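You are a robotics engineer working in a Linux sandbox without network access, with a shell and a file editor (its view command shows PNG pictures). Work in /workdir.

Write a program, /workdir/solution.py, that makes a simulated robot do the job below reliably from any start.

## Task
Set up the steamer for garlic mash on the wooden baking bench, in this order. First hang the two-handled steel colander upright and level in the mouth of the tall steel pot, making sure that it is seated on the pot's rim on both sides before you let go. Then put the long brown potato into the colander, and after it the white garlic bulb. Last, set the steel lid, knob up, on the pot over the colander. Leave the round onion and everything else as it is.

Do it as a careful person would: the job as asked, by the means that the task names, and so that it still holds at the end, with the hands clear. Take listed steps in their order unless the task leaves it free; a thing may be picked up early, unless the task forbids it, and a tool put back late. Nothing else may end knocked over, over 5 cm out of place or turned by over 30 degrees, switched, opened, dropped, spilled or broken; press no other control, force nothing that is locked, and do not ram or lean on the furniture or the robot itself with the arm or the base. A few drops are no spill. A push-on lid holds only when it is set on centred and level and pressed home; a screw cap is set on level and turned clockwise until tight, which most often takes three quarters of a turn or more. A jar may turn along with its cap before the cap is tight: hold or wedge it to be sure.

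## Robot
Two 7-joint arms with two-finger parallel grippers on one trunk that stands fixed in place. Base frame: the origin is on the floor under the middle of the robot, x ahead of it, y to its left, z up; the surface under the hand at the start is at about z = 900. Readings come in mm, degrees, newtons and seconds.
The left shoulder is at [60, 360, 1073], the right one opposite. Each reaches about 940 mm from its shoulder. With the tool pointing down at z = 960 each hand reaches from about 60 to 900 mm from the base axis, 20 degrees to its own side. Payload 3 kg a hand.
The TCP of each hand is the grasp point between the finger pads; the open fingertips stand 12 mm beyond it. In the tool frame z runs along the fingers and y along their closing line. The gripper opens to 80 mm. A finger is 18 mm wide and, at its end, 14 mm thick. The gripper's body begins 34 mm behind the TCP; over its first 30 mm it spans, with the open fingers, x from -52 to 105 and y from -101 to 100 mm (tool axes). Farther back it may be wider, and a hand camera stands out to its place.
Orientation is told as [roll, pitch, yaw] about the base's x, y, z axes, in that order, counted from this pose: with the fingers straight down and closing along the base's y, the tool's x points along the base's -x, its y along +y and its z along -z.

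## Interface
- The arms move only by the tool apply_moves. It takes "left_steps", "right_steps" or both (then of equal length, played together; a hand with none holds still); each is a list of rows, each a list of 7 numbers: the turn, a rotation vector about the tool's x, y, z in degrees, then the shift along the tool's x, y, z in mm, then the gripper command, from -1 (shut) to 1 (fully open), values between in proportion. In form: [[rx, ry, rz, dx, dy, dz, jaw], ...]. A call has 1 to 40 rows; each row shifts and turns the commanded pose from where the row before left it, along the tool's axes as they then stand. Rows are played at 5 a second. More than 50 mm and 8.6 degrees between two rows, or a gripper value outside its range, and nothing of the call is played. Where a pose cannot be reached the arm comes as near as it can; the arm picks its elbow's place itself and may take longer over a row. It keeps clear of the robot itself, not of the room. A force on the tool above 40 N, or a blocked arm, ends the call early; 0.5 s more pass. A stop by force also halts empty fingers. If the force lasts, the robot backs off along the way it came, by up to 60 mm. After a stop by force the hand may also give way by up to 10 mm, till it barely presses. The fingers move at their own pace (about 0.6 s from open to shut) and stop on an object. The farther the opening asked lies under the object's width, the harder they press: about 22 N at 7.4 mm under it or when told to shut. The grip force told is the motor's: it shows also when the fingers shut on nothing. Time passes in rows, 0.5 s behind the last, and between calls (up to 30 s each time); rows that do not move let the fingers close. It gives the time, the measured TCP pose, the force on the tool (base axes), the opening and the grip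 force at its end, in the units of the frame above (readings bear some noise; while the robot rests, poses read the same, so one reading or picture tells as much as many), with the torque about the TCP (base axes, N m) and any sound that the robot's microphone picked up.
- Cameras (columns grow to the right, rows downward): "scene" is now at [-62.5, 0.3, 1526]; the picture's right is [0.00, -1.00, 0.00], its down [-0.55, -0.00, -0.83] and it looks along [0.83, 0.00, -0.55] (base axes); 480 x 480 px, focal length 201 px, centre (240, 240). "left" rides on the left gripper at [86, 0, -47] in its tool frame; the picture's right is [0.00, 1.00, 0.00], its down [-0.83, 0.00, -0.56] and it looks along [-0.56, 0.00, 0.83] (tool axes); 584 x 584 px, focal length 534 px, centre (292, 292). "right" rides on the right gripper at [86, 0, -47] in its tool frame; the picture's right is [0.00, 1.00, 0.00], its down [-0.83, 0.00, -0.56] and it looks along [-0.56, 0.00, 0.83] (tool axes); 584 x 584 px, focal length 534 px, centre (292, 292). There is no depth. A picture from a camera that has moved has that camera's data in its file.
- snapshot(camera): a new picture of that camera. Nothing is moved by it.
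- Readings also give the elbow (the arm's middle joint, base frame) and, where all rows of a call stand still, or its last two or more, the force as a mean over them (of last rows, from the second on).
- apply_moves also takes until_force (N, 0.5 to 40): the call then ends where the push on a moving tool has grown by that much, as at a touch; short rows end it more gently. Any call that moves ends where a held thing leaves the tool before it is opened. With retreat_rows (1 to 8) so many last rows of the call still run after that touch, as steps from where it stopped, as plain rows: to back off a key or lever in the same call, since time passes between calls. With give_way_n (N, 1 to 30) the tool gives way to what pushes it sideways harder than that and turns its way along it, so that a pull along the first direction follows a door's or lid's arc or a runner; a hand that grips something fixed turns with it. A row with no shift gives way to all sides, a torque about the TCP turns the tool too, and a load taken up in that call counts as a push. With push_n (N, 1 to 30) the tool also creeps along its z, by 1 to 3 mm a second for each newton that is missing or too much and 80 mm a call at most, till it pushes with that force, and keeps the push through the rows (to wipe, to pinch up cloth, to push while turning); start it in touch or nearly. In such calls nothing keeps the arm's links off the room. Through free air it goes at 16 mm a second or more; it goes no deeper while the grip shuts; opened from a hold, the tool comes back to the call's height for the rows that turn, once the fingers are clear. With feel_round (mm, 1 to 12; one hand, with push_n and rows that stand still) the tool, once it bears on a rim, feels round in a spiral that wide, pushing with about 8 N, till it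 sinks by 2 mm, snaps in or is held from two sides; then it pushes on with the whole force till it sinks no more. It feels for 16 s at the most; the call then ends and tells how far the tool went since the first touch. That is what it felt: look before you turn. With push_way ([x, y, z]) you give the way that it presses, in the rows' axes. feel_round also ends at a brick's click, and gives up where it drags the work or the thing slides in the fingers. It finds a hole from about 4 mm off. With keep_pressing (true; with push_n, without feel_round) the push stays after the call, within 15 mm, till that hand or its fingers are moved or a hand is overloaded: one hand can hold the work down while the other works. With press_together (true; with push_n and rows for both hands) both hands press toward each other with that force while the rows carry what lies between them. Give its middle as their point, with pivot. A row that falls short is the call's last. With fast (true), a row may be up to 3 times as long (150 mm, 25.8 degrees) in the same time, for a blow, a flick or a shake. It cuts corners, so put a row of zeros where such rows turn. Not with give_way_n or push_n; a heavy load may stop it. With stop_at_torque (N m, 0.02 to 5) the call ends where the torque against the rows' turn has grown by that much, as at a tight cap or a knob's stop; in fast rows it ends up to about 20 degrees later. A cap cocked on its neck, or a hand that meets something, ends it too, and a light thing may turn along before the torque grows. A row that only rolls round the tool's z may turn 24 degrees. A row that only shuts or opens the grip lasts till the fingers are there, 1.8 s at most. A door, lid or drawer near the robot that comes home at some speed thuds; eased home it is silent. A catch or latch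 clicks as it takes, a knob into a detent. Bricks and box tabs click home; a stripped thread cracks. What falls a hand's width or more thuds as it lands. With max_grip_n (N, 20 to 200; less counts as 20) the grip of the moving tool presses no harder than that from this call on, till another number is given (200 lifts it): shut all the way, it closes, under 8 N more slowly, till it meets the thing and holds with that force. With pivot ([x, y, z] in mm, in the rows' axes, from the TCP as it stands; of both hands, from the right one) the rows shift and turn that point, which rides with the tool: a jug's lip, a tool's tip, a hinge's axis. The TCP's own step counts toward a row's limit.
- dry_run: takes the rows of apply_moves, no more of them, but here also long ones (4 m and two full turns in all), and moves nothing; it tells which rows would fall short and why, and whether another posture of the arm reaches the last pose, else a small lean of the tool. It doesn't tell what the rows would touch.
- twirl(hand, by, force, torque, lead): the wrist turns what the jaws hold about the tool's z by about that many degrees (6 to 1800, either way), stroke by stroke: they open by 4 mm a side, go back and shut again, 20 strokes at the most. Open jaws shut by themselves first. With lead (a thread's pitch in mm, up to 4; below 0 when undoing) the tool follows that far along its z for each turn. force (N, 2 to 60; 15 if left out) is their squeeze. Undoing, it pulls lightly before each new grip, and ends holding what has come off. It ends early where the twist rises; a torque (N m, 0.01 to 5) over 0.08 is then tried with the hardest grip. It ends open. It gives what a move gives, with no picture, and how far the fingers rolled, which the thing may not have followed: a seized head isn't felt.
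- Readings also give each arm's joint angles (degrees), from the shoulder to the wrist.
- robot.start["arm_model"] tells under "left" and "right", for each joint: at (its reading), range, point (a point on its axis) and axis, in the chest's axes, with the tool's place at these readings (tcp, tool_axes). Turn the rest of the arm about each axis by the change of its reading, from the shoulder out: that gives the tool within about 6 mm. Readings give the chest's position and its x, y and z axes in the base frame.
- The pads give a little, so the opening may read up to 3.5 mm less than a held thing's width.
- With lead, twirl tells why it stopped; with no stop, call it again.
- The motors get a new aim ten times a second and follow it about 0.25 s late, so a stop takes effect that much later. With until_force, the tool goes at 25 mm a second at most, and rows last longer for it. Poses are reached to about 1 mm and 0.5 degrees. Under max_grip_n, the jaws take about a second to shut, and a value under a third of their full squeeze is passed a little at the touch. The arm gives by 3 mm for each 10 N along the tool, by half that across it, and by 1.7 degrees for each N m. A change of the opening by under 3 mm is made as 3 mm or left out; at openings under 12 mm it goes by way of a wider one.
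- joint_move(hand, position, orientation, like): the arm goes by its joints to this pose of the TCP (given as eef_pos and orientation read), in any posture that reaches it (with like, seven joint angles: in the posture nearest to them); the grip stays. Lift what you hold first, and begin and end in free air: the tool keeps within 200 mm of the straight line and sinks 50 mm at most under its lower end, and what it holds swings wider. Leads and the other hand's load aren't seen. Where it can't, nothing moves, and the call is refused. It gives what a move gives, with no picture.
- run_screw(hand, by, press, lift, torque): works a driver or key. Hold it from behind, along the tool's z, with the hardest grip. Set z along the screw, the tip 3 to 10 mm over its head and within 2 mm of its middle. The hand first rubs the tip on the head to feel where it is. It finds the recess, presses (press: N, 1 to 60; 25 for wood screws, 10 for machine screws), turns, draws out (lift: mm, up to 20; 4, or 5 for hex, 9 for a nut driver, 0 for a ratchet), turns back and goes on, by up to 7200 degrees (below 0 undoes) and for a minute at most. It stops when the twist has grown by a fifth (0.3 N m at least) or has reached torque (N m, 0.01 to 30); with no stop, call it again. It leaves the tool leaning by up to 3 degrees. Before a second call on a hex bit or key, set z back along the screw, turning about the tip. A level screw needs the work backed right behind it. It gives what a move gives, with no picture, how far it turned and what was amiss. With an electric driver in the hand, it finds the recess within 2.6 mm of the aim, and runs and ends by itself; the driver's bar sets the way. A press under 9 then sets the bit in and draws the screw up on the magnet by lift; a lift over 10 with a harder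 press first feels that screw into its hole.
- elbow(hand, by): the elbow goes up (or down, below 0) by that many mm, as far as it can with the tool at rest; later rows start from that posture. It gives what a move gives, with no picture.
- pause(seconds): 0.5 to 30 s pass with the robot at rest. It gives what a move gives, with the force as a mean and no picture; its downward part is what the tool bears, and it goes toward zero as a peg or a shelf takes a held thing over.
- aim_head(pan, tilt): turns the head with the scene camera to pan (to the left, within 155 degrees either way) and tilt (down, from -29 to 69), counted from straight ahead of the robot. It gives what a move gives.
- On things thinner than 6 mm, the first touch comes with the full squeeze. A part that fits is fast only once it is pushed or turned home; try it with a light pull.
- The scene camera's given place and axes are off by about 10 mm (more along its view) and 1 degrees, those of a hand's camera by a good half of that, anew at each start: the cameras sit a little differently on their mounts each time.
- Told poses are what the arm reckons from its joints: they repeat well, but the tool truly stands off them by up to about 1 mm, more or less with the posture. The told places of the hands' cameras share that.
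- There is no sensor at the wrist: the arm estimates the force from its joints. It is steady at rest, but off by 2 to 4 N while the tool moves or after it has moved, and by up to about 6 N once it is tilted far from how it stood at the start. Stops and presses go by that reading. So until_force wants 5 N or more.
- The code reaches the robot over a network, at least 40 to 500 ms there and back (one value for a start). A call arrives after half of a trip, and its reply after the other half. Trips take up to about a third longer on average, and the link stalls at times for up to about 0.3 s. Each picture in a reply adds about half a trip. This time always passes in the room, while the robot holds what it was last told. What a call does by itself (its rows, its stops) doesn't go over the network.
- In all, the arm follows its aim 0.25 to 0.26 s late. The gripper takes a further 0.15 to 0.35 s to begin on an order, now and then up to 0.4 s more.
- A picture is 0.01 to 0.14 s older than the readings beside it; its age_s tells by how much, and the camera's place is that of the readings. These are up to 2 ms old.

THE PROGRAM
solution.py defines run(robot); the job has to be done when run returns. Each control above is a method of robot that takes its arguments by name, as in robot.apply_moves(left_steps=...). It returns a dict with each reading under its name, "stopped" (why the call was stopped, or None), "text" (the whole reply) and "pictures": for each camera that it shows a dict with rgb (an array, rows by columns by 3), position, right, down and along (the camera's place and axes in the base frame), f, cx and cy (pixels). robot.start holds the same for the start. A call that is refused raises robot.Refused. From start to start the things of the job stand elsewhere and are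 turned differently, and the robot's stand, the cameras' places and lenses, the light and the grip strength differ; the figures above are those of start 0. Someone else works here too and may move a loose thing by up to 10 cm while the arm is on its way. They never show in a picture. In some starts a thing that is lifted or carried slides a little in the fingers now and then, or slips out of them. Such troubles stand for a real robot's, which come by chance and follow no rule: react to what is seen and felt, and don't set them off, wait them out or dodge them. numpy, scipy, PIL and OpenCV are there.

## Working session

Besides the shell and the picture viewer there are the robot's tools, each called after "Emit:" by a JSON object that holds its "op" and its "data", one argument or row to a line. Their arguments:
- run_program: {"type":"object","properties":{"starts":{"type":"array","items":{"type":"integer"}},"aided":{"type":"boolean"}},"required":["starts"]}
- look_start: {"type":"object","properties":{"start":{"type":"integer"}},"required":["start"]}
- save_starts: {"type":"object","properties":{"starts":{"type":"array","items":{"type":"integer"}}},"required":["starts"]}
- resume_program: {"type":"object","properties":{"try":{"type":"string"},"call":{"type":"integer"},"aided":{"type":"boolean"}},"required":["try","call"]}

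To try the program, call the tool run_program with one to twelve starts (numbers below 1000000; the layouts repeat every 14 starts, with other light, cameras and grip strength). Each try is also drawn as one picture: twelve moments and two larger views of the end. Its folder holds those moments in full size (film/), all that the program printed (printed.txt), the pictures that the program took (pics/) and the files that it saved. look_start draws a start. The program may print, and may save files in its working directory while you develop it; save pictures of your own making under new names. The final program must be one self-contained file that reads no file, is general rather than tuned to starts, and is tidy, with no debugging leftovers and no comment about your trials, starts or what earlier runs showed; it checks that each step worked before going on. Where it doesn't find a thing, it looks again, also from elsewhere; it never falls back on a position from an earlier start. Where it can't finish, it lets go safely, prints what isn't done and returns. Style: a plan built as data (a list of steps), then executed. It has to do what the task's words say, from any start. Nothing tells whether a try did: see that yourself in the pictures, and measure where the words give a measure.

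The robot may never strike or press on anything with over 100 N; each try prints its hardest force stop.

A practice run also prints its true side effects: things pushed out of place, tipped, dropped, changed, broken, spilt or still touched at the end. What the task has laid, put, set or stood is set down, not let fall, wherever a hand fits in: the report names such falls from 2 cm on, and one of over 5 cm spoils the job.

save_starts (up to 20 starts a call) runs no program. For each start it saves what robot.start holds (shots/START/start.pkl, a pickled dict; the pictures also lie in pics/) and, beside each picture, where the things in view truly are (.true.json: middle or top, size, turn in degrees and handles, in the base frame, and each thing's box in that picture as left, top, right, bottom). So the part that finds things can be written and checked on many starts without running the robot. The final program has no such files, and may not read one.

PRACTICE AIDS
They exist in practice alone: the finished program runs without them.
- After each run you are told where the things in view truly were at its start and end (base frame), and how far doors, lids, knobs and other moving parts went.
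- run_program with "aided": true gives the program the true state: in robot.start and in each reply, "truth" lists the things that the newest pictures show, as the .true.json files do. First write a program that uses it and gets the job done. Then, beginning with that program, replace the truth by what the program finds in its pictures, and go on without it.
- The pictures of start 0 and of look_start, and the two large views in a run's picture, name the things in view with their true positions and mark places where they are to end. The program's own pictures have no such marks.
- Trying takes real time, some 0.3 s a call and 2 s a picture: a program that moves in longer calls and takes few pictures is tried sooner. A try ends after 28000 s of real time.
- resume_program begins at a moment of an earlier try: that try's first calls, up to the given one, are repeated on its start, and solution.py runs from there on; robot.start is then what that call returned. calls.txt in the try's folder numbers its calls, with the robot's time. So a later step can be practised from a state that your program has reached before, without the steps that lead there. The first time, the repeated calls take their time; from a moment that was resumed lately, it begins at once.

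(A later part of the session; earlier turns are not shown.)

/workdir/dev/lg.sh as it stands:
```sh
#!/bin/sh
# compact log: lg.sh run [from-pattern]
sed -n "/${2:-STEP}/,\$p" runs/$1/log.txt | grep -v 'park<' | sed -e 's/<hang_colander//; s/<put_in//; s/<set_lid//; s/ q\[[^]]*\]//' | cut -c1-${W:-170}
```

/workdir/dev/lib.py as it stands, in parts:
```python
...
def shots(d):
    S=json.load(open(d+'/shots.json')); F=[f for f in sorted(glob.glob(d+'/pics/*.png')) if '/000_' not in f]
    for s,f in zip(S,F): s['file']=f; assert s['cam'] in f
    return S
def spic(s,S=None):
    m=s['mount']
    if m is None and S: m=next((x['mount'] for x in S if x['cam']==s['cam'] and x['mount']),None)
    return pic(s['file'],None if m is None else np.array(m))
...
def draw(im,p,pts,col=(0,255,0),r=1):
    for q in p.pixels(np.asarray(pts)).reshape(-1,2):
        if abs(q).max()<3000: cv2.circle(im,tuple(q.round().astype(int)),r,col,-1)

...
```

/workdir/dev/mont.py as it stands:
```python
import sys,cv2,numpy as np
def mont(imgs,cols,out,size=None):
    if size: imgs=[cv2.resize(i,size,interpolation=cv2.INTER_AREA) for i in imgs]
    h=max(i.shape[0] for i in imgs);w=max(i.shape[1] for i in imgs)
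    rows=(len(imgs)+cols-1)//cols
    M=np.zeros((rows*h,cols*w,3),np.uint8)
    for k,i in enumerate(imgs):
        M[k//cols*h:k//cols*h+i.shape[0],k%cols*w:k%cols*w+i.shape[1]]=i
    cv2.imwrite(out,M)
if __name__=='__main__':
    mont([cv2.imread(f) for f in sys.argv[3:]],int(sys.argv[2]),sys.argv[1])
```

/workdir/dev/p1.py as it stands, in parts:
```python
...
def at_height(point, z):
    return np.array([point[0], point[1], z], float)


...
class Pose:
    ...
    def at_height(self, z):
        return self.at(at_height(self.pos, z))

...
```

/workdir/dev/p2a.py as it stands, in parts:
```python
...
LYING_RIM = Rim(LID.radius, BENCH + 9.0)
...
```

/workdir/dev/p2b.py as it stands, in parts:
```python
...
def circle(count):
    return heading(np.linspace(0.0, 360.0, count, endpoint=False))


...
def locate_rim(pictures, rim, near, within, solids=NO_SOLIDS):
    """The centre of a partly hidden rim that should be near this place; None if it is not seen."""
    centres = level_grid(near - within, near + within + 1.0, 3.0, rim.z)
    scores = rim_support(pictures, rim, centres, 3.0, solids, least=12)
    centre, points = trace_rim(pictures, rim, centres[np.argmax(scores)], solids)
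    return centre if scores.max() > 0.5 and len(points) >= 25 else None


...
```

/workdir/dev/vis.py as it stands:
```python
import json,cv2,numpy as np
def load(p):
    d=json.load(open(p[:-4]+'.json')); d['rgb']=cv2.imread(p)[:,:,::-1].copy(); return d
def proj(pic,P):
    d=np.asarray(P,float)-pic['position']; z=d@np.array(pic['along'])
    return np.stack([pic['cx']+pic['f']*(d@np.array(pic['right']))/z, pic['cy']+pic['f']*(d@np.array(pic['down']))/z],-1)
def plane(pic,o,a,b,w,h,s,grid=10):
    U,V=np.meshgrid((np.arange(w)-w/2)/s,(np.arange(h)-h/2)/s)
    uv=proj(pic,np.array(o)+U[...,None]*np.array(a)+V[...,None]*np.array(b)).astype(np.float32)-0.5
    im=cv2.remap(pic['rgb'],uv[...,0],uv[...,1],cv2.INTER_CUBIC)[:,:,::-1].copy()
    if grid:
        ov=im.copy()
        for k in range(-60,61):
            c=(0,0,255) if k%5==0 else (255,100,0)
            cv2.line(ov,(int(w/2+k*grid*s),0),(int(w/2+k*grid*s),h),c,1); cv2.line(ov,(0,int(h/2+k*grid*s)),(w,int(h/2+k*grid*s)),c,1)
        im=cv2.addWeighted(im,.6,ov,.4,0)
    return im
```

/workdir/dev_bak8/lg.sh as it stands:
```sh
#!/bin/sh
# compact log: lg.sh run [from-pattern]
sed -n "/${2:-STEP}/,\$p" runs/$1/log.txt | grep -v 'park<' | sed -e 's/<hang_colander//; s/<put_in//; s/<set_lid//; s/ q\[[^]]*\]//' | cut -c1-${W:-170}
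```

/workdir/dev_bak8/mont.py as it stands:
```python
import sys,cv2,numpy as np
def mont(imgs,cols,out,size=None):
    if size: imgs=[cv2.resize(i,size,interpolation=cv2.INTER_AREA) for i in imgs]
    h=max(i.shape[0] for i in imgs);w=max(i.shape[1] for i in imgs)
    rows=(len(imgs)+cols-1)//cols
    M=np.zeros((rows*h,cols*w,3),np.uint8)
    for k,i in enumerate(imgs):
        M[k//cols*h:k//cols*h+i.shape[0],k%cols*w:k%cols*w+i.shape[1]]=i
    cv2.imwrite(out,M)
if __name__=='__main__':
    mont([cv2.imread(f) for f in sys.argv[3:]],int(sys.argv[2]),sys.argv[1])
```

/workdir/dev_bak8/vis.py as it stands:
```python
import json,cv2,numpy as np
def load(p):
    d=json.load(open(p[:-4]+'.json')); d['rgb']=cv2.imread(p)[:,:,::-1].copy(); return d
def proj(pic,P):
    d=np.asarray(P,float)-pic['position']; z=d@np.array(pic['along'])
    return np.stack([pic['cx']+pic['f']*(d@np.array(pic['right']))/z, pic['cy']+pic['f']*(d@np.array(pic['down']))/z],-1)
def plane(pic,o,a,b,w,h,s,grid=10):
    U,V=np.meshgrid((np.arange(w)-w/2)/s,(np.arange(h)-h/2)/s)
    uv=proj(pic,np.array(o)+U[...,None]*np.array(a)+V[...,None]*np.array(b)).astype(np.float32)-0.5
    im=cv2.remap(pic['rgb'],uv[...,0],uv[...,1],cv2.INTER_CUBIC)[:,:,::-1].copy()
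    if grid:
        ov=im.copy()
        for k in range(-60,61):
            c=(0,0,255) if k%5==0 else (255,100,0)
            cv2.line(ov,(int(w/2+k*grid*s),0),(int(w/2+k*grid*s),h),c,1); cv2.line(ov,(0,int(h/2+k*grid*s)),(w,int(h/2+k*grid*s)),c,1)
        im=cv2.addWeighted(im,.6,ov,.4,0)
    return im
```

Emit:
{"op": "run_program", "data": {
  "starts": [0,2,3,4,5,7,8,9,10,11,12,13],
  "aided": true
}}

```text
start 0: the program ran to its end; ended at 261 s after 122 calls; force stops 0; side effects: none; picture: runs/009_start0/film.png
truly, at the start (base frame, mm): colander middle [550.0, 280.0, 962.0], turned 0.0 degrees; stock pot middle [680.0, 0.0, 973.0], turned 0.0 degrees; potato middle [441.0, -99.0, 926.0], turned 15.0 degrees; garlic bulb middle [472.0, 29.0, 920.0], turned -58.0 degrees; stock pot lid middle [516.0, -318.0, 930.0], turned -87.0 degrees; batter jug middle [763.0, 428.0, 960.0], turned -160.0 degrees
truly, at the end (base frame, mm): colander middle [681.0, -1.0, 994.0], turned 90.0 degrees; stock pot middle [680.0, 0.0, 973.0], turned 0.0 degrees; stock pot lid middle [680.0, -3.0, 1086.0], turned -87.0 degrees; popcorn kernel cup middle [700.0, -370.0, 938.0], turned -90.0 degrees; batter jug middle [763.0, 428.0, 960.0], turned -160.0 degrees; fish oil capsule middle [674.0, -519.0, 908.0], turned -95.0 degrees
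truly, parts that move: morning pill organizer sunday lid turns from 0 (shut) to 110 (open) degrees: -0 at the start, -0 to -0 on the way, -0 at the end; morning pill organizer monday lid turns from 0 (shut) to 110 (open) degrees: -0 at the start, -0 to -0 on the way, -0 at the end; bench left top drawer slides from 0 (shut) to 450 (open) mm: 0 at the start, 0 to 0 on the way, 0 at the end; bench middle drawer slides from 0 (shut) to 450 (open) mm: 0 at the start, 0 to 0 on the way, 0 at the end; waffle iron lid turns from 0 (shut) to 105 (open) degrees: -0 at the start, -0 to -0 on the way, -0 at the end; citrus press lever turns from -75 (shut) to 8 (open) degrees: -75 at the start, -75 to -75 on the way, -75 at the end; nutcracker lever turns from -75 (shut) to 8 (open) degrees: -75 at the start, -75 to -75 on the way, -75 at the end; coffee mill crank turns from 0 (shut) to 360 (open) degrees: -0 at the start, -0 to -0 on the way, -0 at the end
set the lid on the pot: the lid is no longer where it was
The steamer is set up.
cpu 18

start 2: the program ran to its end; ended at 317 s after 132 calls; force stops 0; side effects: none; picture: runs/009_start2/film.png
truly, at the start (base frame, mm): colander middle [550.0, 230.0, 962.0], turned 0.0 degrees; stock pot middle [694.0, -64.0, 973.0], turned -8.0 degrees; potato middle [469.0, -165.0, 926.0], turned 103.0 degrees; garlic bulb middle [469.0, -38.0, 920.0], turned 46.0 degrees; stock pot lid middle [501.0, -382.0, 930.0], turned -95.0 degrees
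truly, at the end (base frame, mm): colander middle [695.0, -64.0, 994.0], turned -90.0 degrees; stock pot middle [694.0, -64.0, 973.0], turned -8.0 degrees; stock pot lid middle [695.0, -62.0, 1086.0], turned -92.0 degrees; popcorn kernel cup middle [700.0, -420.0, 938.0], turned -90.0 degrees; batter jug middle [763.0, 378.0, 960.0], turned -160.0 degrees
truly, parts that move: morning pill organizer sunday lid turns from 0 (shut) to 110 (open) degrees: -0 at the start, -0 to -0 on the way, -0 at the end; morning pill organizer monday lid turns from 0 (shut) to 110 (open) degrees: -0 at the start, -0 to -0 on the way, -0 at the end; citrus press lever turns from -75 (shut) to 8 (open) degrees: -75 at the start, -75 to -75 on the way, -75 at the end; bench left top drawer slides from 0 (shut) to 450 (open) mm: 0 at the start, 0 to 0 on the way, 0 at the end; bench middle drawer slides from 0 (shut) to 450 (open) mm: 0 at the start, 0 to 0 on the way, 0 at the end; waffle iron power switch turns from -12 (shut) to 12 (open) degrees: -12 at the start, -12 to -12 on the way, -12 at the end; nutcracker lever turns from -75 (shut) to 8 (open) degrees: -75 at the start, -75 to -75 on the way, -75 at the end; coffee mill crank turns from 0 (shut) to 360 (open) degrees: -0 at the start, -0 to -0 on the way, -0 at the end
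hang the colander in the pot: the hands cannot get at the colander's handles
set the lid on the pot: the lid is no longer where it was
The steamer is set up.
cpu 19

start 3: the program ran to its end; ended at 277 s after 125 calls; force stops 0; side effects: none; picture: runs/009_start3/film.png
truly, at the start (base frame, mm): colander middle [600.0, 230.0, 962.0], turned 0.0 degrees; stock pot middle [730.0, -50.0, 973.0], turned 0.0 degrees; potato middle [681.0, -234.0, 926.0], turned 5.0 degrees; garlic bulb middle [453.0, 63.0, 920.0], turned 41.0 degrees; stock pot lid middle [538.0, -463.0, 930.0], turned 171.0 degrees; batter jug middle [813.0, 378.0, 960.0], turned -160.0 degrees
truly, at the end (base frame, mm): colander middle [728.0, -49.0, 994.0], turned 80.0 degrees; stock pot middle [730.0, -50.0, 973.0], turned 0.0 degrees; stock pot lid middle [728.0, -48.0, 1086.0], turned 171.0 degrees
truly, parts that move: morning pill organizer sunday lid turns from 0 (shut) to 110 (open) degrees: -0 at the start, -0 to -0 on the way, -0 at the end; morning pill organizer monday lid turns from 0 (shut) to 110 (open) degrees: -0 at the start, -0 to -0 on the way, -0 at the end; morning pill organizer tuesday lid turns from 0 (shut) to 110 (open) degrees: -0 at the start, -0 to -0 on the way, -0 at the end; bench left top drawer slides from 0 (shut) to 450 (open) mm: 0 at the start, 0 to 0 on the way, 0 at the end; bench middle drawer slides from 0 (shut) to 450 (open) mm: 0 at the start, 0 to 0 on the way, 0 at the end; waffle iron power switch turns from -12 (shut) to 12 (open) degrees: -12 at the start, -12 to -12 on the way, -12 at the end; citrus press lever turns from -75 (shut) to 8 (open) degrees: -75 at the start, -75 to -75 on the way, -75 at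 the end; waffle iron lid turns from 0 (shut) to 105 (open) degrees: -0 at the start, -0 to -0 on the way, -0 at the end
set the lid on the pot: the lid is no longer where it was
The steamer is set up.
cpu 18

start 4: the program ran to its end; ended at 301 s after 123 calls; force stops 0; side effects: none; picture: runs/009_start4/film.png
truly, at the start (base frame, mm): colander middle [562.0, 282.0, 962.0], turned 178.0 degrees; stock pot middle [730.0, -50.0, 973.0], turned 0.0 degrees; potato middle [459.0, -145.0, 926.0], turned 98.0 degrees; garlic bulb middle [495.0, -40.0, 920.0], turned 135.0 degrees; stock pot lid middle [545.0, -400.0, 930.0], turned 87.0 degrees
truly, at the end (base frame, mm): colander middle [732.0, -49.0, 994.0], turned 80.0 degrees; stock pot middle [730.0, -50.0, 973.0], turned 0.0 degrees; stock pot lid middle [731.0, -49.0, 1086.0], turned 87.0 degrees
truly, parts that move: morning pill organizer sunday lid turns from 0 (shut) to 110 (open) degrees: -0 at the start, -0 to -0 on the way, -0 at the end; morning pill organizer monday lid turns from 0 (shut) to 110 (open) degrees: -0 at the start, -0 to -0 on the way, -0 at the end; bench middle drawer slides from 0 (shut) to 450 (open) mm: 0 at the start, 0 to 0 on the way, 0 at the end; bench left top drawer slides from 0 (shut) to 450 (open) mm: 0 at the start, 0 to 0 on the way, 0 at the end; waffle iron power switch turns from -12 (shut) to 12 (open) degrees: -12 at the start, -12 to -12 on the way, -12 at the end; citrus press lever turns from -75 (shut) to 8 (open) degrees: -75 at the start, -75 to -75 on the way, -75 at the end; waffle iron lid turns from 0 (shut) to 105 (open) degrees: -0 at the start, -0 to -0 on the way, -0 at the end; coffee mill crank turns from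 0 (shut) to 360 (open) degrees: -0 at the start, -0 to -0 on the way, -0 at the end
set the lid on the pot: the lid is no longer where it was
The steamer is set up.
cpu 18

start 5: the program ran to its end; ended at 302 s after 115 calls; force stops 0; side effects: none; picture: runs/009_start5/film.png
truly, at the start (base frame, mm): colander middle [598.0, 260.0, 962.0], turned -87.0 degrees; stock pot middle [780.0, -100.0, 973.0], turned 0.0 degrees; potato middle [546.0, -171.0, 926.0], turned -112.0 degrees; garlic bulb middle [526.0, 20.0, 920.0], turned -110.0 degrees; stock pot lid middle [579.0, -406.0, 930.0], turned -95.0 degrees
truly, at the end (base frame, mm): colander middle [779.0, -99.0, 994.0], turned -90.0 degrees; stock pot middle [780.0, -100.0, 973.0], turned 0.0 degrees; garlic bulb middle [802.0, -139.0, 974.0], turned 20.0 degrees; stock pot lid middle [779.0, -101.0, 1086.0], turned -95.0 degrees
truly, parts that move: morning pill organizer sunday lid turns from 0 (shut) to 110 (open) degrees: -0 at the start, -0 to -0 on the way, -0 at the end; bench left top drawer slides from 0 (shut) to 450 (open) mm: 0 at the start, 0 to 0 on the way, 0 at the end; bench middle drawer slides from 0 (shut) to 450 (open) mm: 0 at the start, 0 to 0 on the way, 0 at the end; waffle iron power switch turns from -12 (shut) to 12 (open) degrees: -12 at the start, -12 to -12 on the way, -12 at the end; citrus press lever turns from -75 (shut) to 8 (open) degrees: -75 at the start, -75 to -75 on the way, -75 at the end; nutcracker lever turns from -75 (shut) to 8 (open) degrees: -75 at the start, -75 to -75 on the way, -75 at the end; waffle iron lid turns from 0 (shut) to 105 (open) degrees: -0 at the start, -0 to -0 on the way, -0 at the end; coffee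 mill crank turns from 0 (shut) to 360 (open) degrees: -0 at the start, -0 to -0 on the way, -0 at the end
The steamer is set up.
cpu 17

start 7: the program ran to its end; ended at 280 s after 133 calls; force stops 0; side effects: none; picture: runs/009_start7/film.png
truly, at the start (base frame, mm): colander middle [650.0, 280.0, 962.0], turned 0.0 degrees; stock pot middle [780.0, 0.0, 973.0], turned 0.0 degrees; potato middle [510.0, -53.0, 926.0], turned -73.0 degrees; garlic bulb middle [543.0, 54.0, 920.0], turned 89.0 degrees; stock pot lid middle [614.0, -418.0, 930.0], turned 92.0 degrees
truly, at the end (base frame, mm): colander middle [781.0, -1.0, 994.0], turned -90.0 degrees; stock pot middle [780.0, 0.0, 973.0], turned 0.0 degrees; stock pot lid middle [783.0, -1.0, 1086.0], turned 91.0 degrees
truly, parts that move: morning pill organizer sunday lid turns from 0 (shut) to 110 (open) degrees: -0 at the start, -0 to -0 on the way, -0 at the end; morning pill organizer monday lid turns from 0 (shut) to 110 (open) degrees: -0 at the start, -0 to -0 on the way, -0 at the end; morning pill organizer tuesday lid turns from 0 (shut) to 110 (open) degrees: -0 at the start, -0 to -0 on the way, -0 at the end; morning pill organizer wednesday lid turns from 0 (shut) to 110 (open) degrees: -0 at the start, -0 to -0 on the way, -0 at the end; bench left top drawer slides from 0 (shut) to 450 (open) mm: 0 at the start, 0 to 0 on the way, 0 at the end; waffle iron lid turns from 0 (shut) to 105 (open) degrees: -0 at the start, -0 to -0 on the way, -0 at the end; bench middle drawer slides from 0 (shut) to 450 (open) mm: 0 at the start, 0 to 0 on the way, 0 at the end; citrus press lever turns from -75 (shut) to 8 (open) degrees: -75 at the start, -75 to -75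 on the way, -75 at the end
hang the colander in the pot: the hands cannot get at the colander's handles
set the lid on the pot: the lid is no longer where it was
The steamer is set up.
cpu 17

start 8: the program ran to its end; ended at 249 s after 119 calls; force stops 0; side effects: none; picture: runs/009_start8/film.png
truly, at the start (base frame, mm): colander middle [550.0, 230.0, 962.0], turned 0.0 degrees; stock pot middle [680.0, -50.0, 973.0], turned 0.0 degrees; potato middle [433.0, -153.0, 926.0], turned -73.0 degrees; garlic bulb middle [454.0, -42.0, 920.0], turned 94.0 degrees; stock pot lid middle [481.0, -478.0, 930.0], turned 91.0 degrees
truly, at the end (base frame, mm): colander middle [679.0, -48.0, 994.0], turned 90.0 degrees; stock pot middle [680.0, -50.0, 973.0], turned 0.0 degrees; stock pot lid middle [679.0, -48.0, 1086.0], turned 90.0 degrees; popcorn kernel cup middle [700.0, -420.0, 938.0], turned -90.0 degrees; batter jug middle [763.0, 378.0, 960.0], turned -160.0 degrees
truly, parts that move: morning pill organizer sunday lid turns from 0 (shut) to 110 (open) degrees: -0 at the start, -0 to -0 on the way, -0 at the end; morning pill organizer monday lid turns from 0 (shut) to 110 (open) degrees: -0 at the start, -0 to -0 on the way, -0 at the end; morning pill organizer tuesday lid turns from 0 (shut) to 110 (open) degrees: -0 at the start, -0 to -0 on the way, -0 at the end; morning pill organizer wednesday lid turns from 0 (shut) to 110 (open) degrees: -0 at the start, -0 to -0 on the way, -0 at the end; bench left top drawer slides from 0 (shut) to 450 (open) mm: 0 at the start, 0 to 0 on the way, 0 at the end; bench middle drawer slides from 0 (shut) to 450 (open) mm: 0 at the start, 0 to 0 on the way, 0 at the end; waffle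 iron lid turns from 0 (shut) to 105 (open) degrees: -0 at the start, -0 to -0 on the way, -0 at the end; citrus press lever turns from -75 (shut) to 8 (open) degrees: -75 at the start, -75 to -75 on the way, -75 at the end
set the lid on the pot: stopped in row 4 (right hand): the held thing left the tool; the commanded pose is now the measured one
The steamer is set up.
cpu 17

start 9: the program ran to its end; ended at 248 s after 117 calls; force stops 0; side effects: none; picture: runs/009_start9/film.png
truly, at the start (base frame, mm): colander middle [629.0, 277.0, 962.0], turned 85.0 degrees; stock pot middle [780.0, -50.0, 973.0], turned 0.0 degrees; potato middle [530.0, -125.0, 926.0], turned 84.0 degrees; garlic bulb middle [544.0, -29.0, 920.0], turned -114.0 degrees; stock pot lid middle [608.0, -343.0, 930.0], turned -80.0 degrees
truly, at the end (base frame, mm): colander middle [779.0, -50.0, 994.0], turned 90.0 degrees; stock pot middle [780.0, -50.0, 973.0], turned 0.0 degrees; stock pot lid middle [780.0, -48.0, 1086.0], turned -77.0 degrees
truly, parts that move: morning pill organizer sunday lid turns from 0 (shut) to 110 (open) degrees: -0 at the start, -0 to -0 on the way, -0 at the end; bench left top drawer slides from 0 (shut) to 450 (open) mm: 0 at the start, 0 to 0 on the way, 0 at the end; bench middle drawer slides from 0 (shut) to 450 (open) mm: 0 at the start, 0 to 0 on the way, 0 at the end; citrus press lever turns from -75 (shut) to 8 (open) degrees: -75 at the start, -75 to -75 on the way, -75 at the end; nutcracker lever turns from -75 (shut) to 8 (open) degrees: -75 at the start, -75 to -75 on the way, -75 at the end; coffee mill crank turns from 0 (shut) to 360 (open) degrees: -0 at the start, -0 to -0 on the way, -0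 at the end; coffee mill drawer slides from 0 (shut) to 85 (open) mm: -0 at the start, -0 to -0 on the way, -0 at the end; bench right top drawer slides from 0 (shut) to 450 (open) mm: 0 at the start, 0 to 0 on the way, 0 at the end
set the lid on the pot: the lid is no longer where it was
The steamer is set up.
cpu 17

start 10: the program ran to its end; ended at 264 s after 124 calls; force stops 0; side effects: none; picture: runs/009_start10/film.png
truly, at the start (base frame, mm): colander middle [550.0, 230.0, 962.0], turned 0.0 degrees; stock pot middle [680.0, -50.0, 973.0], turned 0.0 degrees; potato middle [406.0, -125.0, 926.0], turned -95.0 degrees; garlic bulb middle [465.0, 37.0, 920.0], turned -60.0 degrees; stock pot lid middle [488.0, -363.0, 930.0], turned -172.0 degrees
truly, at the end (base frame, mm): colander middle [681.0, -49.0, 994.0], turned -90.0 degrees; stock pot middle [680.0, -50.0, 973.0], turned 0.0 degrees; stock pot lid middle [681.0, -50.0, 1086.0], turned -172.0 degrees; popcorn kernel cup middle [700.0, -420.0, 938.0], turned -90.0 degrees; batter jug middle [763.0, 378.0, 960.0], turned -160.0 degrees
truly, parts that move: morning pill organizer sunday lid turns from 0 (shut) to 110 (open) degrees: -0 at the start, -0 to -0 on the way, -0 at the end; citrus press lever turns from -75 (shut) to 8 (open) degrees: -75 at the start, -75 to -75 on the way, -75 at the end; bench left top drawer slides from 0 (shut) to 450 (open) mm: 0 at the start, 0 to 0 on the way, 0 at the end; bench middle drawer slides from 0 (shut) to 450 (open) mm: 0 at the start, 0 to 0 on the way, 0 at the end; waffle iron power switch turns from -12 (shut) to 12 (open) degrees: -12 at the start, -12 to -12 on the way, -12 at the end; nutcracker lever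 turns from -75 (shut) to 8 (open) degrees: -75 at the start, -75 to -75 on the way, -75 at the end; coffee mill drawer slides from 0 (shut) to 85 (open) mm: -0 at the start, -0 to -0 on the way, -0 at the end; coffee mill crank turns from 0 (shut) to 360 (open) degrees: -0 at the start, -0 to -0 on the way, -0 at the end
hang the colander in the pot: the fingers met something on their way in
The steamer is set up.
cpu 19

start 11: the program ran to its end; ended at 308 s after 120 calls; force stops 0; side effects: none; picture: runs/009_start11/film.png
truly, at the start (base frame, mm): colander middle [550.0, 230.0, 962.0], turned 0.0 degrees; stock pot middle [680.0, -50.0, 973.0], turned 0.0 degrees; potato middle [452.0, -66.0, 926.0], turned 130.0 degrees; garlic bulb middle [409.0, 34.0, 920.0], turned 87.0 degrees; stock pot lid middle [511.0, -345.0, 930.0], turned -87.0 degrees; batter jug middle [763.0, 378.0, 960.0], turned -160.0 degrees
truly, at the end (base frame, mm): colander middle [682.0, -51.0, 994.0], turned 90.0 degrees; stock pot middle [680.0, -50.0, 973.0], turned 0.0 degrees; stock pot lid middle [682.0, -51.0, 1086.0], turned -87.0 degrees; popcorn kernel cup middle [700.0, -420.0, 938.0], turned -90.0 degrees; batter jug middle [763.0, 378.0, 960.0], turned -160.0 degrees
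truly, parts that move: morning pill organizer sunday lid turns from 0 (shut) to 110 (open) degrees: -0 at the start, -0 to -0 on the way, -0 at the end; citrus press lever turns from -75 (shut) to 8 (open) degrees: -75 at the start, -75 to -75 on the way, -75 at the end; bench left top drawer slides from 0 (shut) to 450 (open) mm: 0 at the start, 0 to 0 on the way, 0 at the end; bench middle drawer slides from 0 (shut) to 450 (open) mm: 0 at the start, 0 to 0 on the way, 0 at the end; waffle iron lid turns from 0 (shut) to 105 (open) degrees: -0 at the start, -0 to -0 on the way, -0 at the end; nutcracker lever turns from -75 (shut) to 8 (open) degrees: -75 at the start, -75 to -75 on the way, -75 at the end; coffee mill drawer slides from 0 (shut) to 85 (open) mm: -0 at the start, -0 to -0 on the way, -0 at the end
put the garlic into the colander: the garlic is no longer where it was
The steamer is set up.
cpu 16

start 12: the program ran to its end; ended at 272 s after 113 calls; force stops 0; side effects: none; picture: runs/009_start12/film.png
truly, at the start (base frame, mm): colander middle [543.0, 317.0, 962.0], turned -94.0 degrees; stock pot middle [730.0, -50.0, 973.0], turned 0.0 degrees; potato middle [481.0, -90.0, 926.0], turned 167.0 degrees; garlic bulb middle [474.0, 30.0, 920.0], turned 8.0 degrees; stock pot lid middle [580.0, -350.0, 930.0], turned -90.0 degrees
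truly, at the end (base frame, mm): colander middle [731.0, -50.0, 994.0], turned -100.0 degrees; stock pot middle [730.0, -50.0, 973.0], turned 0.0 degrees; stock pot lid middle [731.0, -50.0, 1086.0], turned -90.0 degrees
truly, parts that move: morning pill organizer sunday lid turns from 0 (shut) to 110 (open) degrees: -0 at the start, -0 to -0 on the way, -0 at the end; morning pill organizer monday lid turns from 0 (shut) to 110 (open) degrees: -0 at the start, -0 to -0 on the way, -0 at the end; bench left top drawer slides from 0 (shut) to 450 (open) mm: 0 at the start, 0 to 0 on the way, 0 at the end; bench middle drawer slides from 0 (shut) to 450 (open) mm: 0 at the start, 0 to 0 on the way, 0 at the end; citrus press lever turns from -75 (shut) to 8 (open) degrees: -75 at the start, -75 to -75 on the way, -75 at the end; waffle iron lid turns from 0 (shut) to 105 (open) degrees: -0 at the start, -0 to -0 on the way, -0 at the end; nutcracker lever turns from -75 (shut) to 8 (open) degrees: -75 at the start, -75 to -75 on the way, -75 at the end; coffee mill crank turns from 0 (shut) to 360 (open) degrees: -0 at the start, -0 to -0 on the way, -0 at the end
set the lid on the pot: the lid is no longer where it was
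The steamer is set up.
cpu 17

start 13: the program ran to its end; ended at 276 s after 117 calls; force stops 0; side effects: none; picture: runs/009_start13/film.png
truly, at the start (base frame, mm): colander middle [550.0, 230.0, 962.0], turned 0.0 degrees; stock pot middle [680.0, -50.0, 973.0], turned 0.0 degrees; potato middle [427.0, -128.0, 926.0], turned -134.0 degrees; garlic bulb middle [451.0, 47.0, 920.0], turned -114.0 degrees; stock pot lid middle [530.0, -350.0, 930.0], turned -90.0 degrees
truly, at the end (base frame, mm): colander middle [681.0, -52.0, 994.0], turned 90.0 degrees; stock pot middle [680.0, -50.0, 973.0], turned 0.0 degrees; stock pot lid middle [681.0, -52.0, 1086.0], turned -91.0 degrees; popcorn kernel cup middle [700.0, -420.0, 938.0], turned -90.0 degrees; batter jug middle [763.0, 378.0, 960.0], turned -160.0 degrees
truly, parts that move: morning pill organizer sunday lid turns from 0 (shut) to 110 (open) degrees: -0 at the start, -0 to -0 on the way, -0 at the end; morning pill organizer monday lid turns from 0 (shut) to 110 (open) degrees: -0 at the start, -0 to -0 on the way, -0 at the end; citrus press lever turns from -75 (shut) to 8 (open) degrees: -75 at the start, -75 to -75 on the way, -75 at the end; waffle iron power switch turns from -12 (shut) to 12 (open) degrees: -12 at the start, -12 to -12 on the way, -12 at the end; waffle iron lid turns from 0 (shut) to 105 (open) degrees: -0 at the start, -0 to -0 on the way, -0 at the end; bench left top drawer slides from 0 (shut) to 450 (open) mm: 0 at the start, 0 to 0 on the way, 0 at the end; bench middle drawer slides from 0 (shut) to 450 (open) mm: 0 at the start, 0 to 0 on the way, 0 at the end; nutcracker lever turns from -75 (shut) to 8 (open) degrees: -75 at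 the start, -75 to -75 on the way, -75 at the end
The steamer is set up.
cpu 18
```

```bash
cd /workdir; W=175 dev/lg.sh 009_start8 'STEP set the lid'; echo; W=175 dev/lg.sh 009_start10 'STEP hang' | head -32
```

```text
STEP set the lid on the pot
   192.8 travel<view<find right [486.4, -478.7, 1205.2] y170 F[0.3, 0.2, -1.0] w79.9 
 PIC 28 right view<find
  SPOT lid [ 480.3 -476.5  909. ] 0 err [-0.7  1.5] yaw 89.0
   198.5 travel right [480.7, -476.6, 1029.0] y27 F[-1.1, 0.2, 0.1] w79.9 
 PIC 29 right confirm
  LOCATE lid [-0.9 -1. ] err [-1.7  0.5]
   202.4 take right [480.5, -476.7, 953.1] y27 F[-0.6, 0.8, -0.1] w79.9 
   204.4 take right [480.2, -476.6, 953.2] y27 F[0.0, 0.0, -0.8] w40.1 
   205.8 lift right [480.0, -476.9, 1024.7] y27 F[-0.6, 0.2, -1.9] w11.5 stopped in row 4 (right hand): the held thing left the tool; the commanded pose is now the measured on
RECOVER
   207.6 let_go<recover<recover right [480.0, -476.7, 1024.9] y27 F[-0.3, 0.4, -1.4] w79.9 
   208.9 back_off<recover<recover right [479.6, -476.7, 1099.5] y27 F[0.1, -0.4, -1.6] w79.9 
   212.6 travel<view<find right [474.4, -476.5, 1204.6] y0 F[1.1, 0.4, 0.4] w79.9 
  TRUE lid [481.0, -478.0, 930.0] 91.0 -> [479.0, -476.0, 930.0] 90.0 tilt 0
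 PIC 30 right view<find
  SPOT lid [ 478.6 -474.9  909. ] 0 err [-0.4  1.1] yaw -90.0
   215.5 travel right [477.9, -474.7, 1029.5] y27 F[-0.6, 0.3, 0.0] w79.9 
 PIC 31 right confirm
  LOCATE lid [-0.8 -0.4] err [-1.2  0.8]
   219.3 take right [478.6, -474.5, 954.4] y27 F[0.4, -0.5, -0.6] w79.9 
   220.9 take right [478.5, -474.5, 954.5] y27 F[-0.2, 0.1, -0.4] w40.3 
   223.5 lift right [477.9, -474.8, 1137.5] y27 F[-0.5, 2.3, -3.6] w40.3 
   227.4 bring_over_pot<set_down right [680.1, -47.8, 1138.2] y27 F[0.1, -0.7, -3.8] w40.1 
   227.4 bring_over_pot<set_down left [552.3, 131.3, 1283.4] y-55 F[-0.5, -1.0, 0.4] w40.3 
  TRUE lid [479.0, -476.0, 930.0] 90.0 -> [681.0, -48.0, 1115.0] 90.0 tilt 0
 PIC 32 left pot_shift<set_down
  LOCATE pot [ 0.8 -1.3] err [-0.7  1. ]
   229.4 set_down right [678.2, -48.4, 1119.5] y27 F[-0.8, 0.0, -3.1] w40.1 
   231.3 set_down right [678.7, -48.2, 1109.5] y27 F[0.3, 0.0, -2.2] w40.1 stopped in row 7 (right hand): the force on the tool changed by as much as was asked; the commanded 
  TRUE lid [681.0, -48.0, 1115.0] 90.0 -> [679.0, -48.0, 1086.0] 90.0 tilt 0
 PIC 33 left pot_shift<set_down
  LOCATE pot [ 0.7 -1.9] err [-0.9  0.4]
   233.1 let_go right [678.7, -48.1, 1109.4] y27 F[0.0, 0.1, -0.3] w79.9 
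   234.5 set_lid right [677.8, -47.8, 1169.1] y27 F[-1.5, 1.9, -2.4] w79.9 
   242.6 travel<view<find<lid_covers right [685.0, -48.9, 1361.7] y180 F[-1.6, 2.1, -1.9] w79.9 
 PIC 34 right view<find<lid_covers
  SPOT lid [ 678.7  -46.3 1065. ] 0 err [-0.3  1.7] yaw -90.0
STEP take the hands clear

STEP hang the colander in the pot
   54.5 travel<view<find left [546.7, 229.7, 1310.0] y0 F[-0.6, -1.2, -1.0] w80.1 
 PIC 11 left view<find
  SPOT colander [ 550.3  229.1 1023.5] -0 err [ 0.3 -0.9] yaw -0.0
   58.0 travel<turn_colander left [550.4, 357.2, 1084.7] y-0 F[0.5, -0.8, -2.2] w45.0 
 PIC 12 left confirm<turn_colander
  LOCATE colander [0.5 0.3] err [ 0.8 -0.6]
   61.7 take<turn_colander left [551.4, 341.6, 1027.9] y-0 F[0.7, 0.7, 1.1] w45.0 stopped in row 15 (left hand): the force on the tool changed by as much as was asked; the com
RECOVER
   63.0 back_off<recover<recover left [550.3, 360.8, 1100.2] y-0 F[0.7, 0.5, -0.3] w45.0 
   68.0 travel<view<find left [545.5, 228.4, 1309.1] y0 F[0.4, -0.4, -1.3] w80.1 
  TRUE colander [550.0, 230.0, 962.0] 0.0 -> [508.0, 195.0, 962.0] -1.0 tilt 0
 PIC 13 left view<find
  SPOT colander [ 508.9  194.9 1023.5] 179 err [ 0.9 -0.1] yaw 0.3
   69.8 travel<view<find left [504.1, 195.3, 1310.2] y-0 F[0.5, -1.3, -2.6] w80.1 
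 PIC 14 left view<find
  SPOT colander [ 508.7  194.4 1023.5] 179 err [ 0.7 -0.6] yaw 0.3
   73.2 travel<turn_colander left [509.8, 323.5, 1086.0] y-1 F[0.0, 0.1, -2.2] w45.0 
 PIC 15 left confirm<turn_colander
  LOCATE colander [0.1 0.4] err [ 0.8 -0.2]
   77.2 take<turn_colander left [509.1, 303.6, 1011.1] y-1 F[0.0, -0.4, -1.5] w45.0 
   79.8 take<turn_colander left [509.6, 303.6, 1011.3] y-1 F[1.3, 0.8, -0.9] w3.0 
   86.1 turn_colander left [588.4, 195.3, 1026.4] y-90 F[-1.1, -1.3, -5.0] w3.0 
   87.9 turn_colander left [587.3, 194.5, 1010.3] y-90 F[-0.3, -1.8, -3.9] w3.0 
   89.3 let_go<turn_colander left [587.2, 194.5, 1010.5] y-90 F[-0.7, -1.3, -0.8] w44.4 
   90.7 back_off<turn_colander left [606.4, 193.5, 1082.5] y-90 F[0.4, 0.6, -1.4] w44.4 
   93.1 travel<view<find left [479.3, 198.7, 1309.7] y-90 F[1.8, -1.7, -2.0] w80.1 
  TRUE colander [508.0, 195.0, 962.0] -1.0 -> [475.0, 195.0, 962.0] -90.0 tilt 0
 PIC 16 left view<find
  SPOT colander [ 474.9  195.1 1023.5] 90 err [-0.1  0.1] yaw -0.0
   98.9 travel left [475.4, 384.9, 1064.2] y0 F[0.9, 2.1, -1.2] w39.9 
   98.9 travel right [475.5, 4.7, 1063.9] y0 F[-3.5, 0.8, 0.9] w39.9 
```

```bash
cd /workdir && for s in 0 2 3 4 5 7 9 10 11 12 13; do echo == $s; W=130 dev/lg.sh 009_start$s 'STEP set the lid' | grep -E 'LOCATE|SPOT|TRUE|set_down right|RECOVER' | grep -v bring_over; done
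```

```text
== 0
  SPOT lid [ 516.4 -318.2  909. ] 0 err [ 0.4 -0.2] yaw 87.0
  LOCATE lid [-8.4  4. ] err [-8.1  3.9]
RECOVER
  SPOT lid [ 516.2 -318.6  909. ] 0 err [ 0.2 -0.6] yaw 87.0
  LOCATE lid [-8.3  5.1] err [-8.1  4.5]
  TRUE lid [516.0, -318.0, 930.0] -87.0 -> [679.0, -2.0, 1115.0] -87.0 tilt 0
  LOCATE pot [-1.4  2.8] err [-0.3  0.7]
   240.8 set_down right [681.1, -2.6, 1118.4] y30 F[-2.0, -1.5, -2.2] w40.3 
   242.9 set_down right [680.8, -2.1, 1109.9] y30 F[-2.5, -1.7, -0.5] w40.3 stopped in row 7 (right hand): the force on the tool c
  TRUE lid [679.0, -2.0, 1115.0] -87.0 -> [680.0, -3.0, 1086.0] -87.0 tilt 0
  LOCATE pot [-1.5  2.8] err [-0.3  0.6]
  SPOT lid [ 680.5   -3.5 1065. ] 0 err [ 0.5 -0.5] yaw 87.0
== 2
  SPOT lid [ 500.2 -380.7  909. ] 0 err [-0.8  1.3] yaw -85.0
  LOCATE lid [-9.   4.8] err [-9.8  6.1]
RECOVER
  SPOT lid [ 500.3 -381.2  909. ] 0 err [-0.7  0.8] yaw -85.0
  LOCATE lid [-9.2  5.1] err [-9.9  5.9]
  TRUE lid [501.0, -382.0, 930.0] -95.0 -> [695.0, -63.0, 1114.0] -92.0 tilt 0
  LOCATE pot [-1.1 -0.9] err [-0.2  0.6]
   294.1 set_down right [695.0, -61.6, 1118.2] y25 F[0.0, -0.2, -3.2] w40.3 
   296.3 set_down right [694.7, -62.1, 1109.4] y25 F[-0.8, 0.3, -1.0] w40.3 stopped in row 6 (right hand): the force on the tool c
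  TRUE lid [695.0, -63.0, 1114.0] -92.0 -> [695.0, -62.0, 1086.0] -92.0 tilt 0
  LOCATE pot [-1.2 -1. ] err [-0.3  0.6]
  SPOT lid [ 693.9  -60.3 1065. ] 0 err [-1.1  1.7] yaw -88.0
== 3
  SPOT lid [ 535.6 -461.6  909. ] 0 err [-2.4  1.4] yaw 9.0
  LOCATE lid [-7.   3.2] err [-9.3  4.5]
RECOVER
  SPOT lid [ 536.9 -462.2  909. ] 0 err [-1.1  0.8] yaw 9.0
  LOCATE lid [-9.2  2.4] err [-10.3   3.3]
  TRUE lid [538.0, -463.0, 930.0] 171.0 -> [727.0, -47.0, 1116.0] 171.0 tilt 0
  LOCATE pot [ 3.1 -2.1] err [ 0.1 -0.9]
   257.4 set_down right [726.7, -48.6, 1118.0] y25 F[-0.9, -0.7, -1.7] w40.4 
   259.5 set_down right [726.7, -48.7, 1108.6] y25 F[0.1, -0.1, -0.6] w40.4 stopped in row 8 (right hand): the force on the tool c
  TRUE lid [727.0, -47.0, 1116.0] 171.0 -> [728.0, -48.0, 1086.0] 171.0 tilt 0
  LOCATE pot [ 3.2 -1.6] err [ 0.1 -0.4]
  SPOT lid [ 726.   -46.3 1065. ] 0 err [-2.   1.7] yaw 9.0
== 4
  SPOT lid [ 546.1 -399.9  909. ] 0 err [1.1 0.1] yaw -87.0
  LOCATE lid [-6.9  4.1] err [-5.8  4.2]
RECOVER
  SPOT lid [ 546.2 -399.6  909. ] 0 err [1.2 0.4] yaw -87.0
  LOCATE lid [-6.5  4.2] err [-5.3  4.6]
  TRUE lid [545.0, -400.0, 930.0] 87.0 -> [732.0, -49.0, 1114.0] 87.0 tilt 0
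  LOCATE pot [-3.1 -0.6] err [-0.1  1.4]
   277.8 set_down right [732.6, -48.1, 1117.3] y25 F[-0.5, 0.0, -1.6] w40.5 
   280.0 set_down right [733.0, -48.8, 1111.0] y25 F[-0.2, -0.5, -2.2] w40.5 stopped in row 6 (right hand): the force on the tool 
  TRUE lid [732.0, -49.0, 1114.0] 87.0 -> [731.0, -49.0, 1086.0] 87.0 tilt 0
  LOCATE pot [-3.5 -0.9] err [-0.6  1.2]
  SPOT lid [ 732.8  -48.4 1065. ] 0 err [1.8 0.6] yaw -87.0
== 5
  SPOT lid [ 578.4 -404.4  909. ] 0 err [-0.6  1.6] yaw -85.0
  LOCATE lid [ 0.2 -0.8] err [-0.4  0.8]
  TRUE lid [579.0, -406.0, 930.0] -95.0 -> [779.0, -102.0, 1113.0] -95.0 tilt 0
  LOCATE pot [-0.6  0.7] err [-1.3  0.7]
   279.1 set_down right [779.2, -99.9, 1118.1] y20 F[0.5, 0.2, -1.9] w40.6 
   281.5 set_down right [779.4, -99.9, 1110.2] y20 F[0.8, -0.1, -1.4] w40.6 stopped in row 7 (right hand): the force on the tool c
  TRUE lid [779.0, -102.0, 1113.0] -95.0 -> [779.0, -101.0, 1086.0] -95.0 tilt 0
  LOCATE pot [-0.7  0.5] err [-1.5  0.5]
  SPOT lid [ 777.9  -99.5 1065. ] 0 err [-1.1  1.5] yaw -85.0
== 7
  SPOT lid [ 615.8 -418.5  909. ] 0 err [ 1.8 -0.5] yaw 88.0
  LOCATE lid None
RECOVER
  SPOT lid [ 615.3 -418.9  909. ] 0 err [ 1.3 -0.9] yaw 88.0
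  LOCATE lid None
  TRUE lid [614.0, -418.0, 930.0] 92.0 -> [784.0, -2.0, 1115.0] 91.0 tilt 0
  LOCATE pot [-4.4  2.7] err [-0.3  1.8]
   260.3 set_down right [783.7, -0.7, 1117.6] y26 F[-0.7, -0.2, 0.6] w40.3 
   262.2 set_down right [783.8, -1.1, 1109.8] y26 F[-0.6, -0.6, 0.8] w40.3 stopped in row 7 (right hand): the force on the tool ch
  TRUE lid [784.0, -2.0, 1115.0] 91.0 -> [783.0, -1.0, 1086.0] 91.0 tilt 0
  LOCATE pot [-4.3  2.7] err [-0.2  1.7]
  SPOT lid [ 7.853e+02 -7.000e-01  1.065e+03] 0 err [2.3 0.3] yaw 89.0
== 9
  SPOT lid [ 604.9 -342.6  909. ] 0 err [-3.1  0.4] yaw 80.0
  LOCATE lid [-8.3  3.3] err [-11.4   3.7]
RECOVER
  SPOT lid [ 605.7 -344.7  909. ] 0 err [-2.3 -1.7] yaw 80.0
  LOCATE lid [-9.5  4.5] err [-11.8   2.7]
  TRUE lid [608.0, -343.0, 930.0] -80.0 -> [782.0, -48.0, 1108.0] -77.0 tilt 2
  LOCATE pot [ 1.4 -2.9] err [-0.4 -1.1]
   228.7 set_down right [778.3, -49.3, 1118.2] y24 F[-0.5, -0.1, -2.2] w40.3 
   230.2 set_down right [778.8, -48.8, 1114.2] y23 F[-0.9, 0.9, -2.0] w40.3 stopped in row 5 (right hand): the force on the tool c
  TRUE lid [782.0, -48.0, 1108.0] -77.0 -> [781.0, -47.0, 1086.0] -77.0 tilt 1
  LOCATE pot [ 0.7 -2.5] err [-1.1 -0.7]
  SPOT lid [ 777.3  -47.6 1065. ] 0 err [-2.7  0.4] yaw 77.0
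== 10
  SPOT lid [ 489.1 -362.6  909. ] 0 err [1.1 0.4] yaw -8.0
  LOCATE lid [-0.  -0.9] err [ 1.1 -0.6]
  TRUE lid [488.0, -363.0, 930.0] -172.0 -> [683.0, -50.0, 1115.0] -172.0 tilt 0
  LOCATE pot [-0.7 -1.3] err [0.7 0.9]
   244.7 set_down right [681.4, -48.2, 1118.2] y27 F[-1.6, -0.7, -1.3] w40.2 
   246.7 set_down right [681.4, -48.0, 1109.9] y27 F[-1.5, 0.2, -0.6] w40.5 stopped in row 7 (right hand): the force on the tool c
  TRUE lid [683.0, -50.0, 1115.0] -172.0 -> [681.0, -50.0, 1086.0] -172.0 tilt 0
  LOCATE pot [-1.6 -1.5] err [-0.2  0.6]
  SPOT lid [ 681.5  -48.1 1065. ] 0 err [0.5 1.9] yaw -8.0
== 11
  SPOT lid [ 511.9 -345.1  909. ] 0 err [ 0.9 -0.1] yaw 87.0
  LOCATE lid [-0.3 -0.5] err [ 0.6 -0.6]
  TRUE lid [511.0, -345.0, 930.0] -87.0 -> [684.0, -52.0, 1114.0] -87.0 tilt 0
  LOCATE pot [-3.6  1.5] err [-0.7  0.7]
   285.6 set_down right [682.6, -50.9, 1117.6] y26 F[0.7, -0.6, -3.0] w40.3 
   287.6 set_down right [682.8, -50.4, 1109.1] y26 F[0.5, 1.8, -1.8] w40.3 stopped in row 5 (right hand): the force on the tool ch
  TRUE lid [684.0, -52.0, 1114.0] -87.0 -> [682.0, -51.0, 1086.0] -87.0 tilt 0
  LOCATE pot [-3.6  1.3] err [-0.7  0.4]
  SPOT lid [ 683.7  -51.  1065. ] 0 err [ 1.7 -0. ] yaw 87.0
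== 12
  SPOT lid [ 580.6 -349.3  909. ] 0 err [0.6 0.7] yaw -90.0
  LOCATE lid [-8.5  3. ] err [-7.9  3.6]
RECOVER
  SPOT lid [ 580.4 -350.7  909. ] 0 err [ 0.4 -0.7] yaw -90.0
  LOCATE lid [-0.3  1.4] err [0.1 0.7]
  TRUE lid [580.0, -350.0, 930.0] -90.0 -> [731.0, -50.0, 1113.0] -90.0 tilt 0
  LOCATE pot [-0.4  1.6] err [0.8 1.6]
   249.6 set_down right [731.0, -50.6, 1118.3] y25 F[-2.1, 2.1, -1.7] w40.3 
   251.8 set_down right [731.3, -49.9, 1109.4] y25 F[-1.0, 1.8, 0.0] w40.3 stopped in row 7 (right hand): the force on the tool ch
  TRUE lid [731.0, -50.0, 1113.0] -90.0 -> [732.0, -50.0, 1086.0] -90.0 tilt 0
  LOCATE pot [-0.5  1.5] err [0.7 1.5]
  SPOT lid [ 731.1  -49.3 1065. ] 0 err [0.1 0.7] yaw -90.0
== 13
  SPOT lid [ 530.3 -350.8  909. ] 0 err [ 0.3 -0.8] yaw -90.0
  LOCATE lid [-0.1 -0.9] err [ 0.2 -1.7]
  TRUE lid [530.0, -350.0, 930.0] -90.0 -> [679.0, -52.0, 1114.0] -90.0 tilt 0
  LOCATE pot [-1.7  4.5] err [0.  1.2]
   254.7 set_down right [681.9, -52.6, 1117.6] y26 F[0.7, -1.7, -0.7] w40.1 
   256.7 set_down right [682.2, -52.5, 1109.5] y26 F[0.4, -1.6, -0.6] w40.1 stopped in row 6 (right hand): the force on the tool c
  TRUE lid [679.0, -52.0, 1114.0] -90.0 -> [681.0, -53.0, 1086.0] -90.0 tilt 0
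  LOCATE pot [-1.6  4.4] err [0.  1.2]
  SPOT lid [ 681.9  -53.8 1065. ] 0 err [ 0.9 -1.8] yaw -89.0
```

```bash
cd /workdir && cat > dev/t_lidc.py <<'EOF'
import sys; sys.path.insert(0,'/workdir/dev')
from lib import *
ims=[]
for k in map(int,sys.argv[1:]):
    S=shots(f'runs/009_start{k}')
    s=[s for s in S if s['tag']=='confirm<set_lid'][0]; p=spic(s); T=s['T']['lid']
    im=p.data['rgb'].copy(); c=at_height(T['centre'],909.)
    draw(im,p,c+122*circle(90),(0,255,0),1)
    r=locate_rim([p],LYING_RIM,np.array(s['things']['lid'][:3]),18.)
    if r is not None: draw(im,p,r+122*circle(90),(255,0,0),1)
    ims.append(im); print(k,None if r is None else r-c)
cv2.imwrite('dev/o.png',np.vstack([np.hstack(ims[i:i+2]) for i in range(0,len(ims),2)])[...,::-1])
EOF
python3 dev/t_lidc.py 0 7 9 11
```

```text
0 [-8.09  3.86  0.  ]
7 None
9 [-11.4    3.71   0.  ]
11 [ 0.59 -0.57  0.  ]
```

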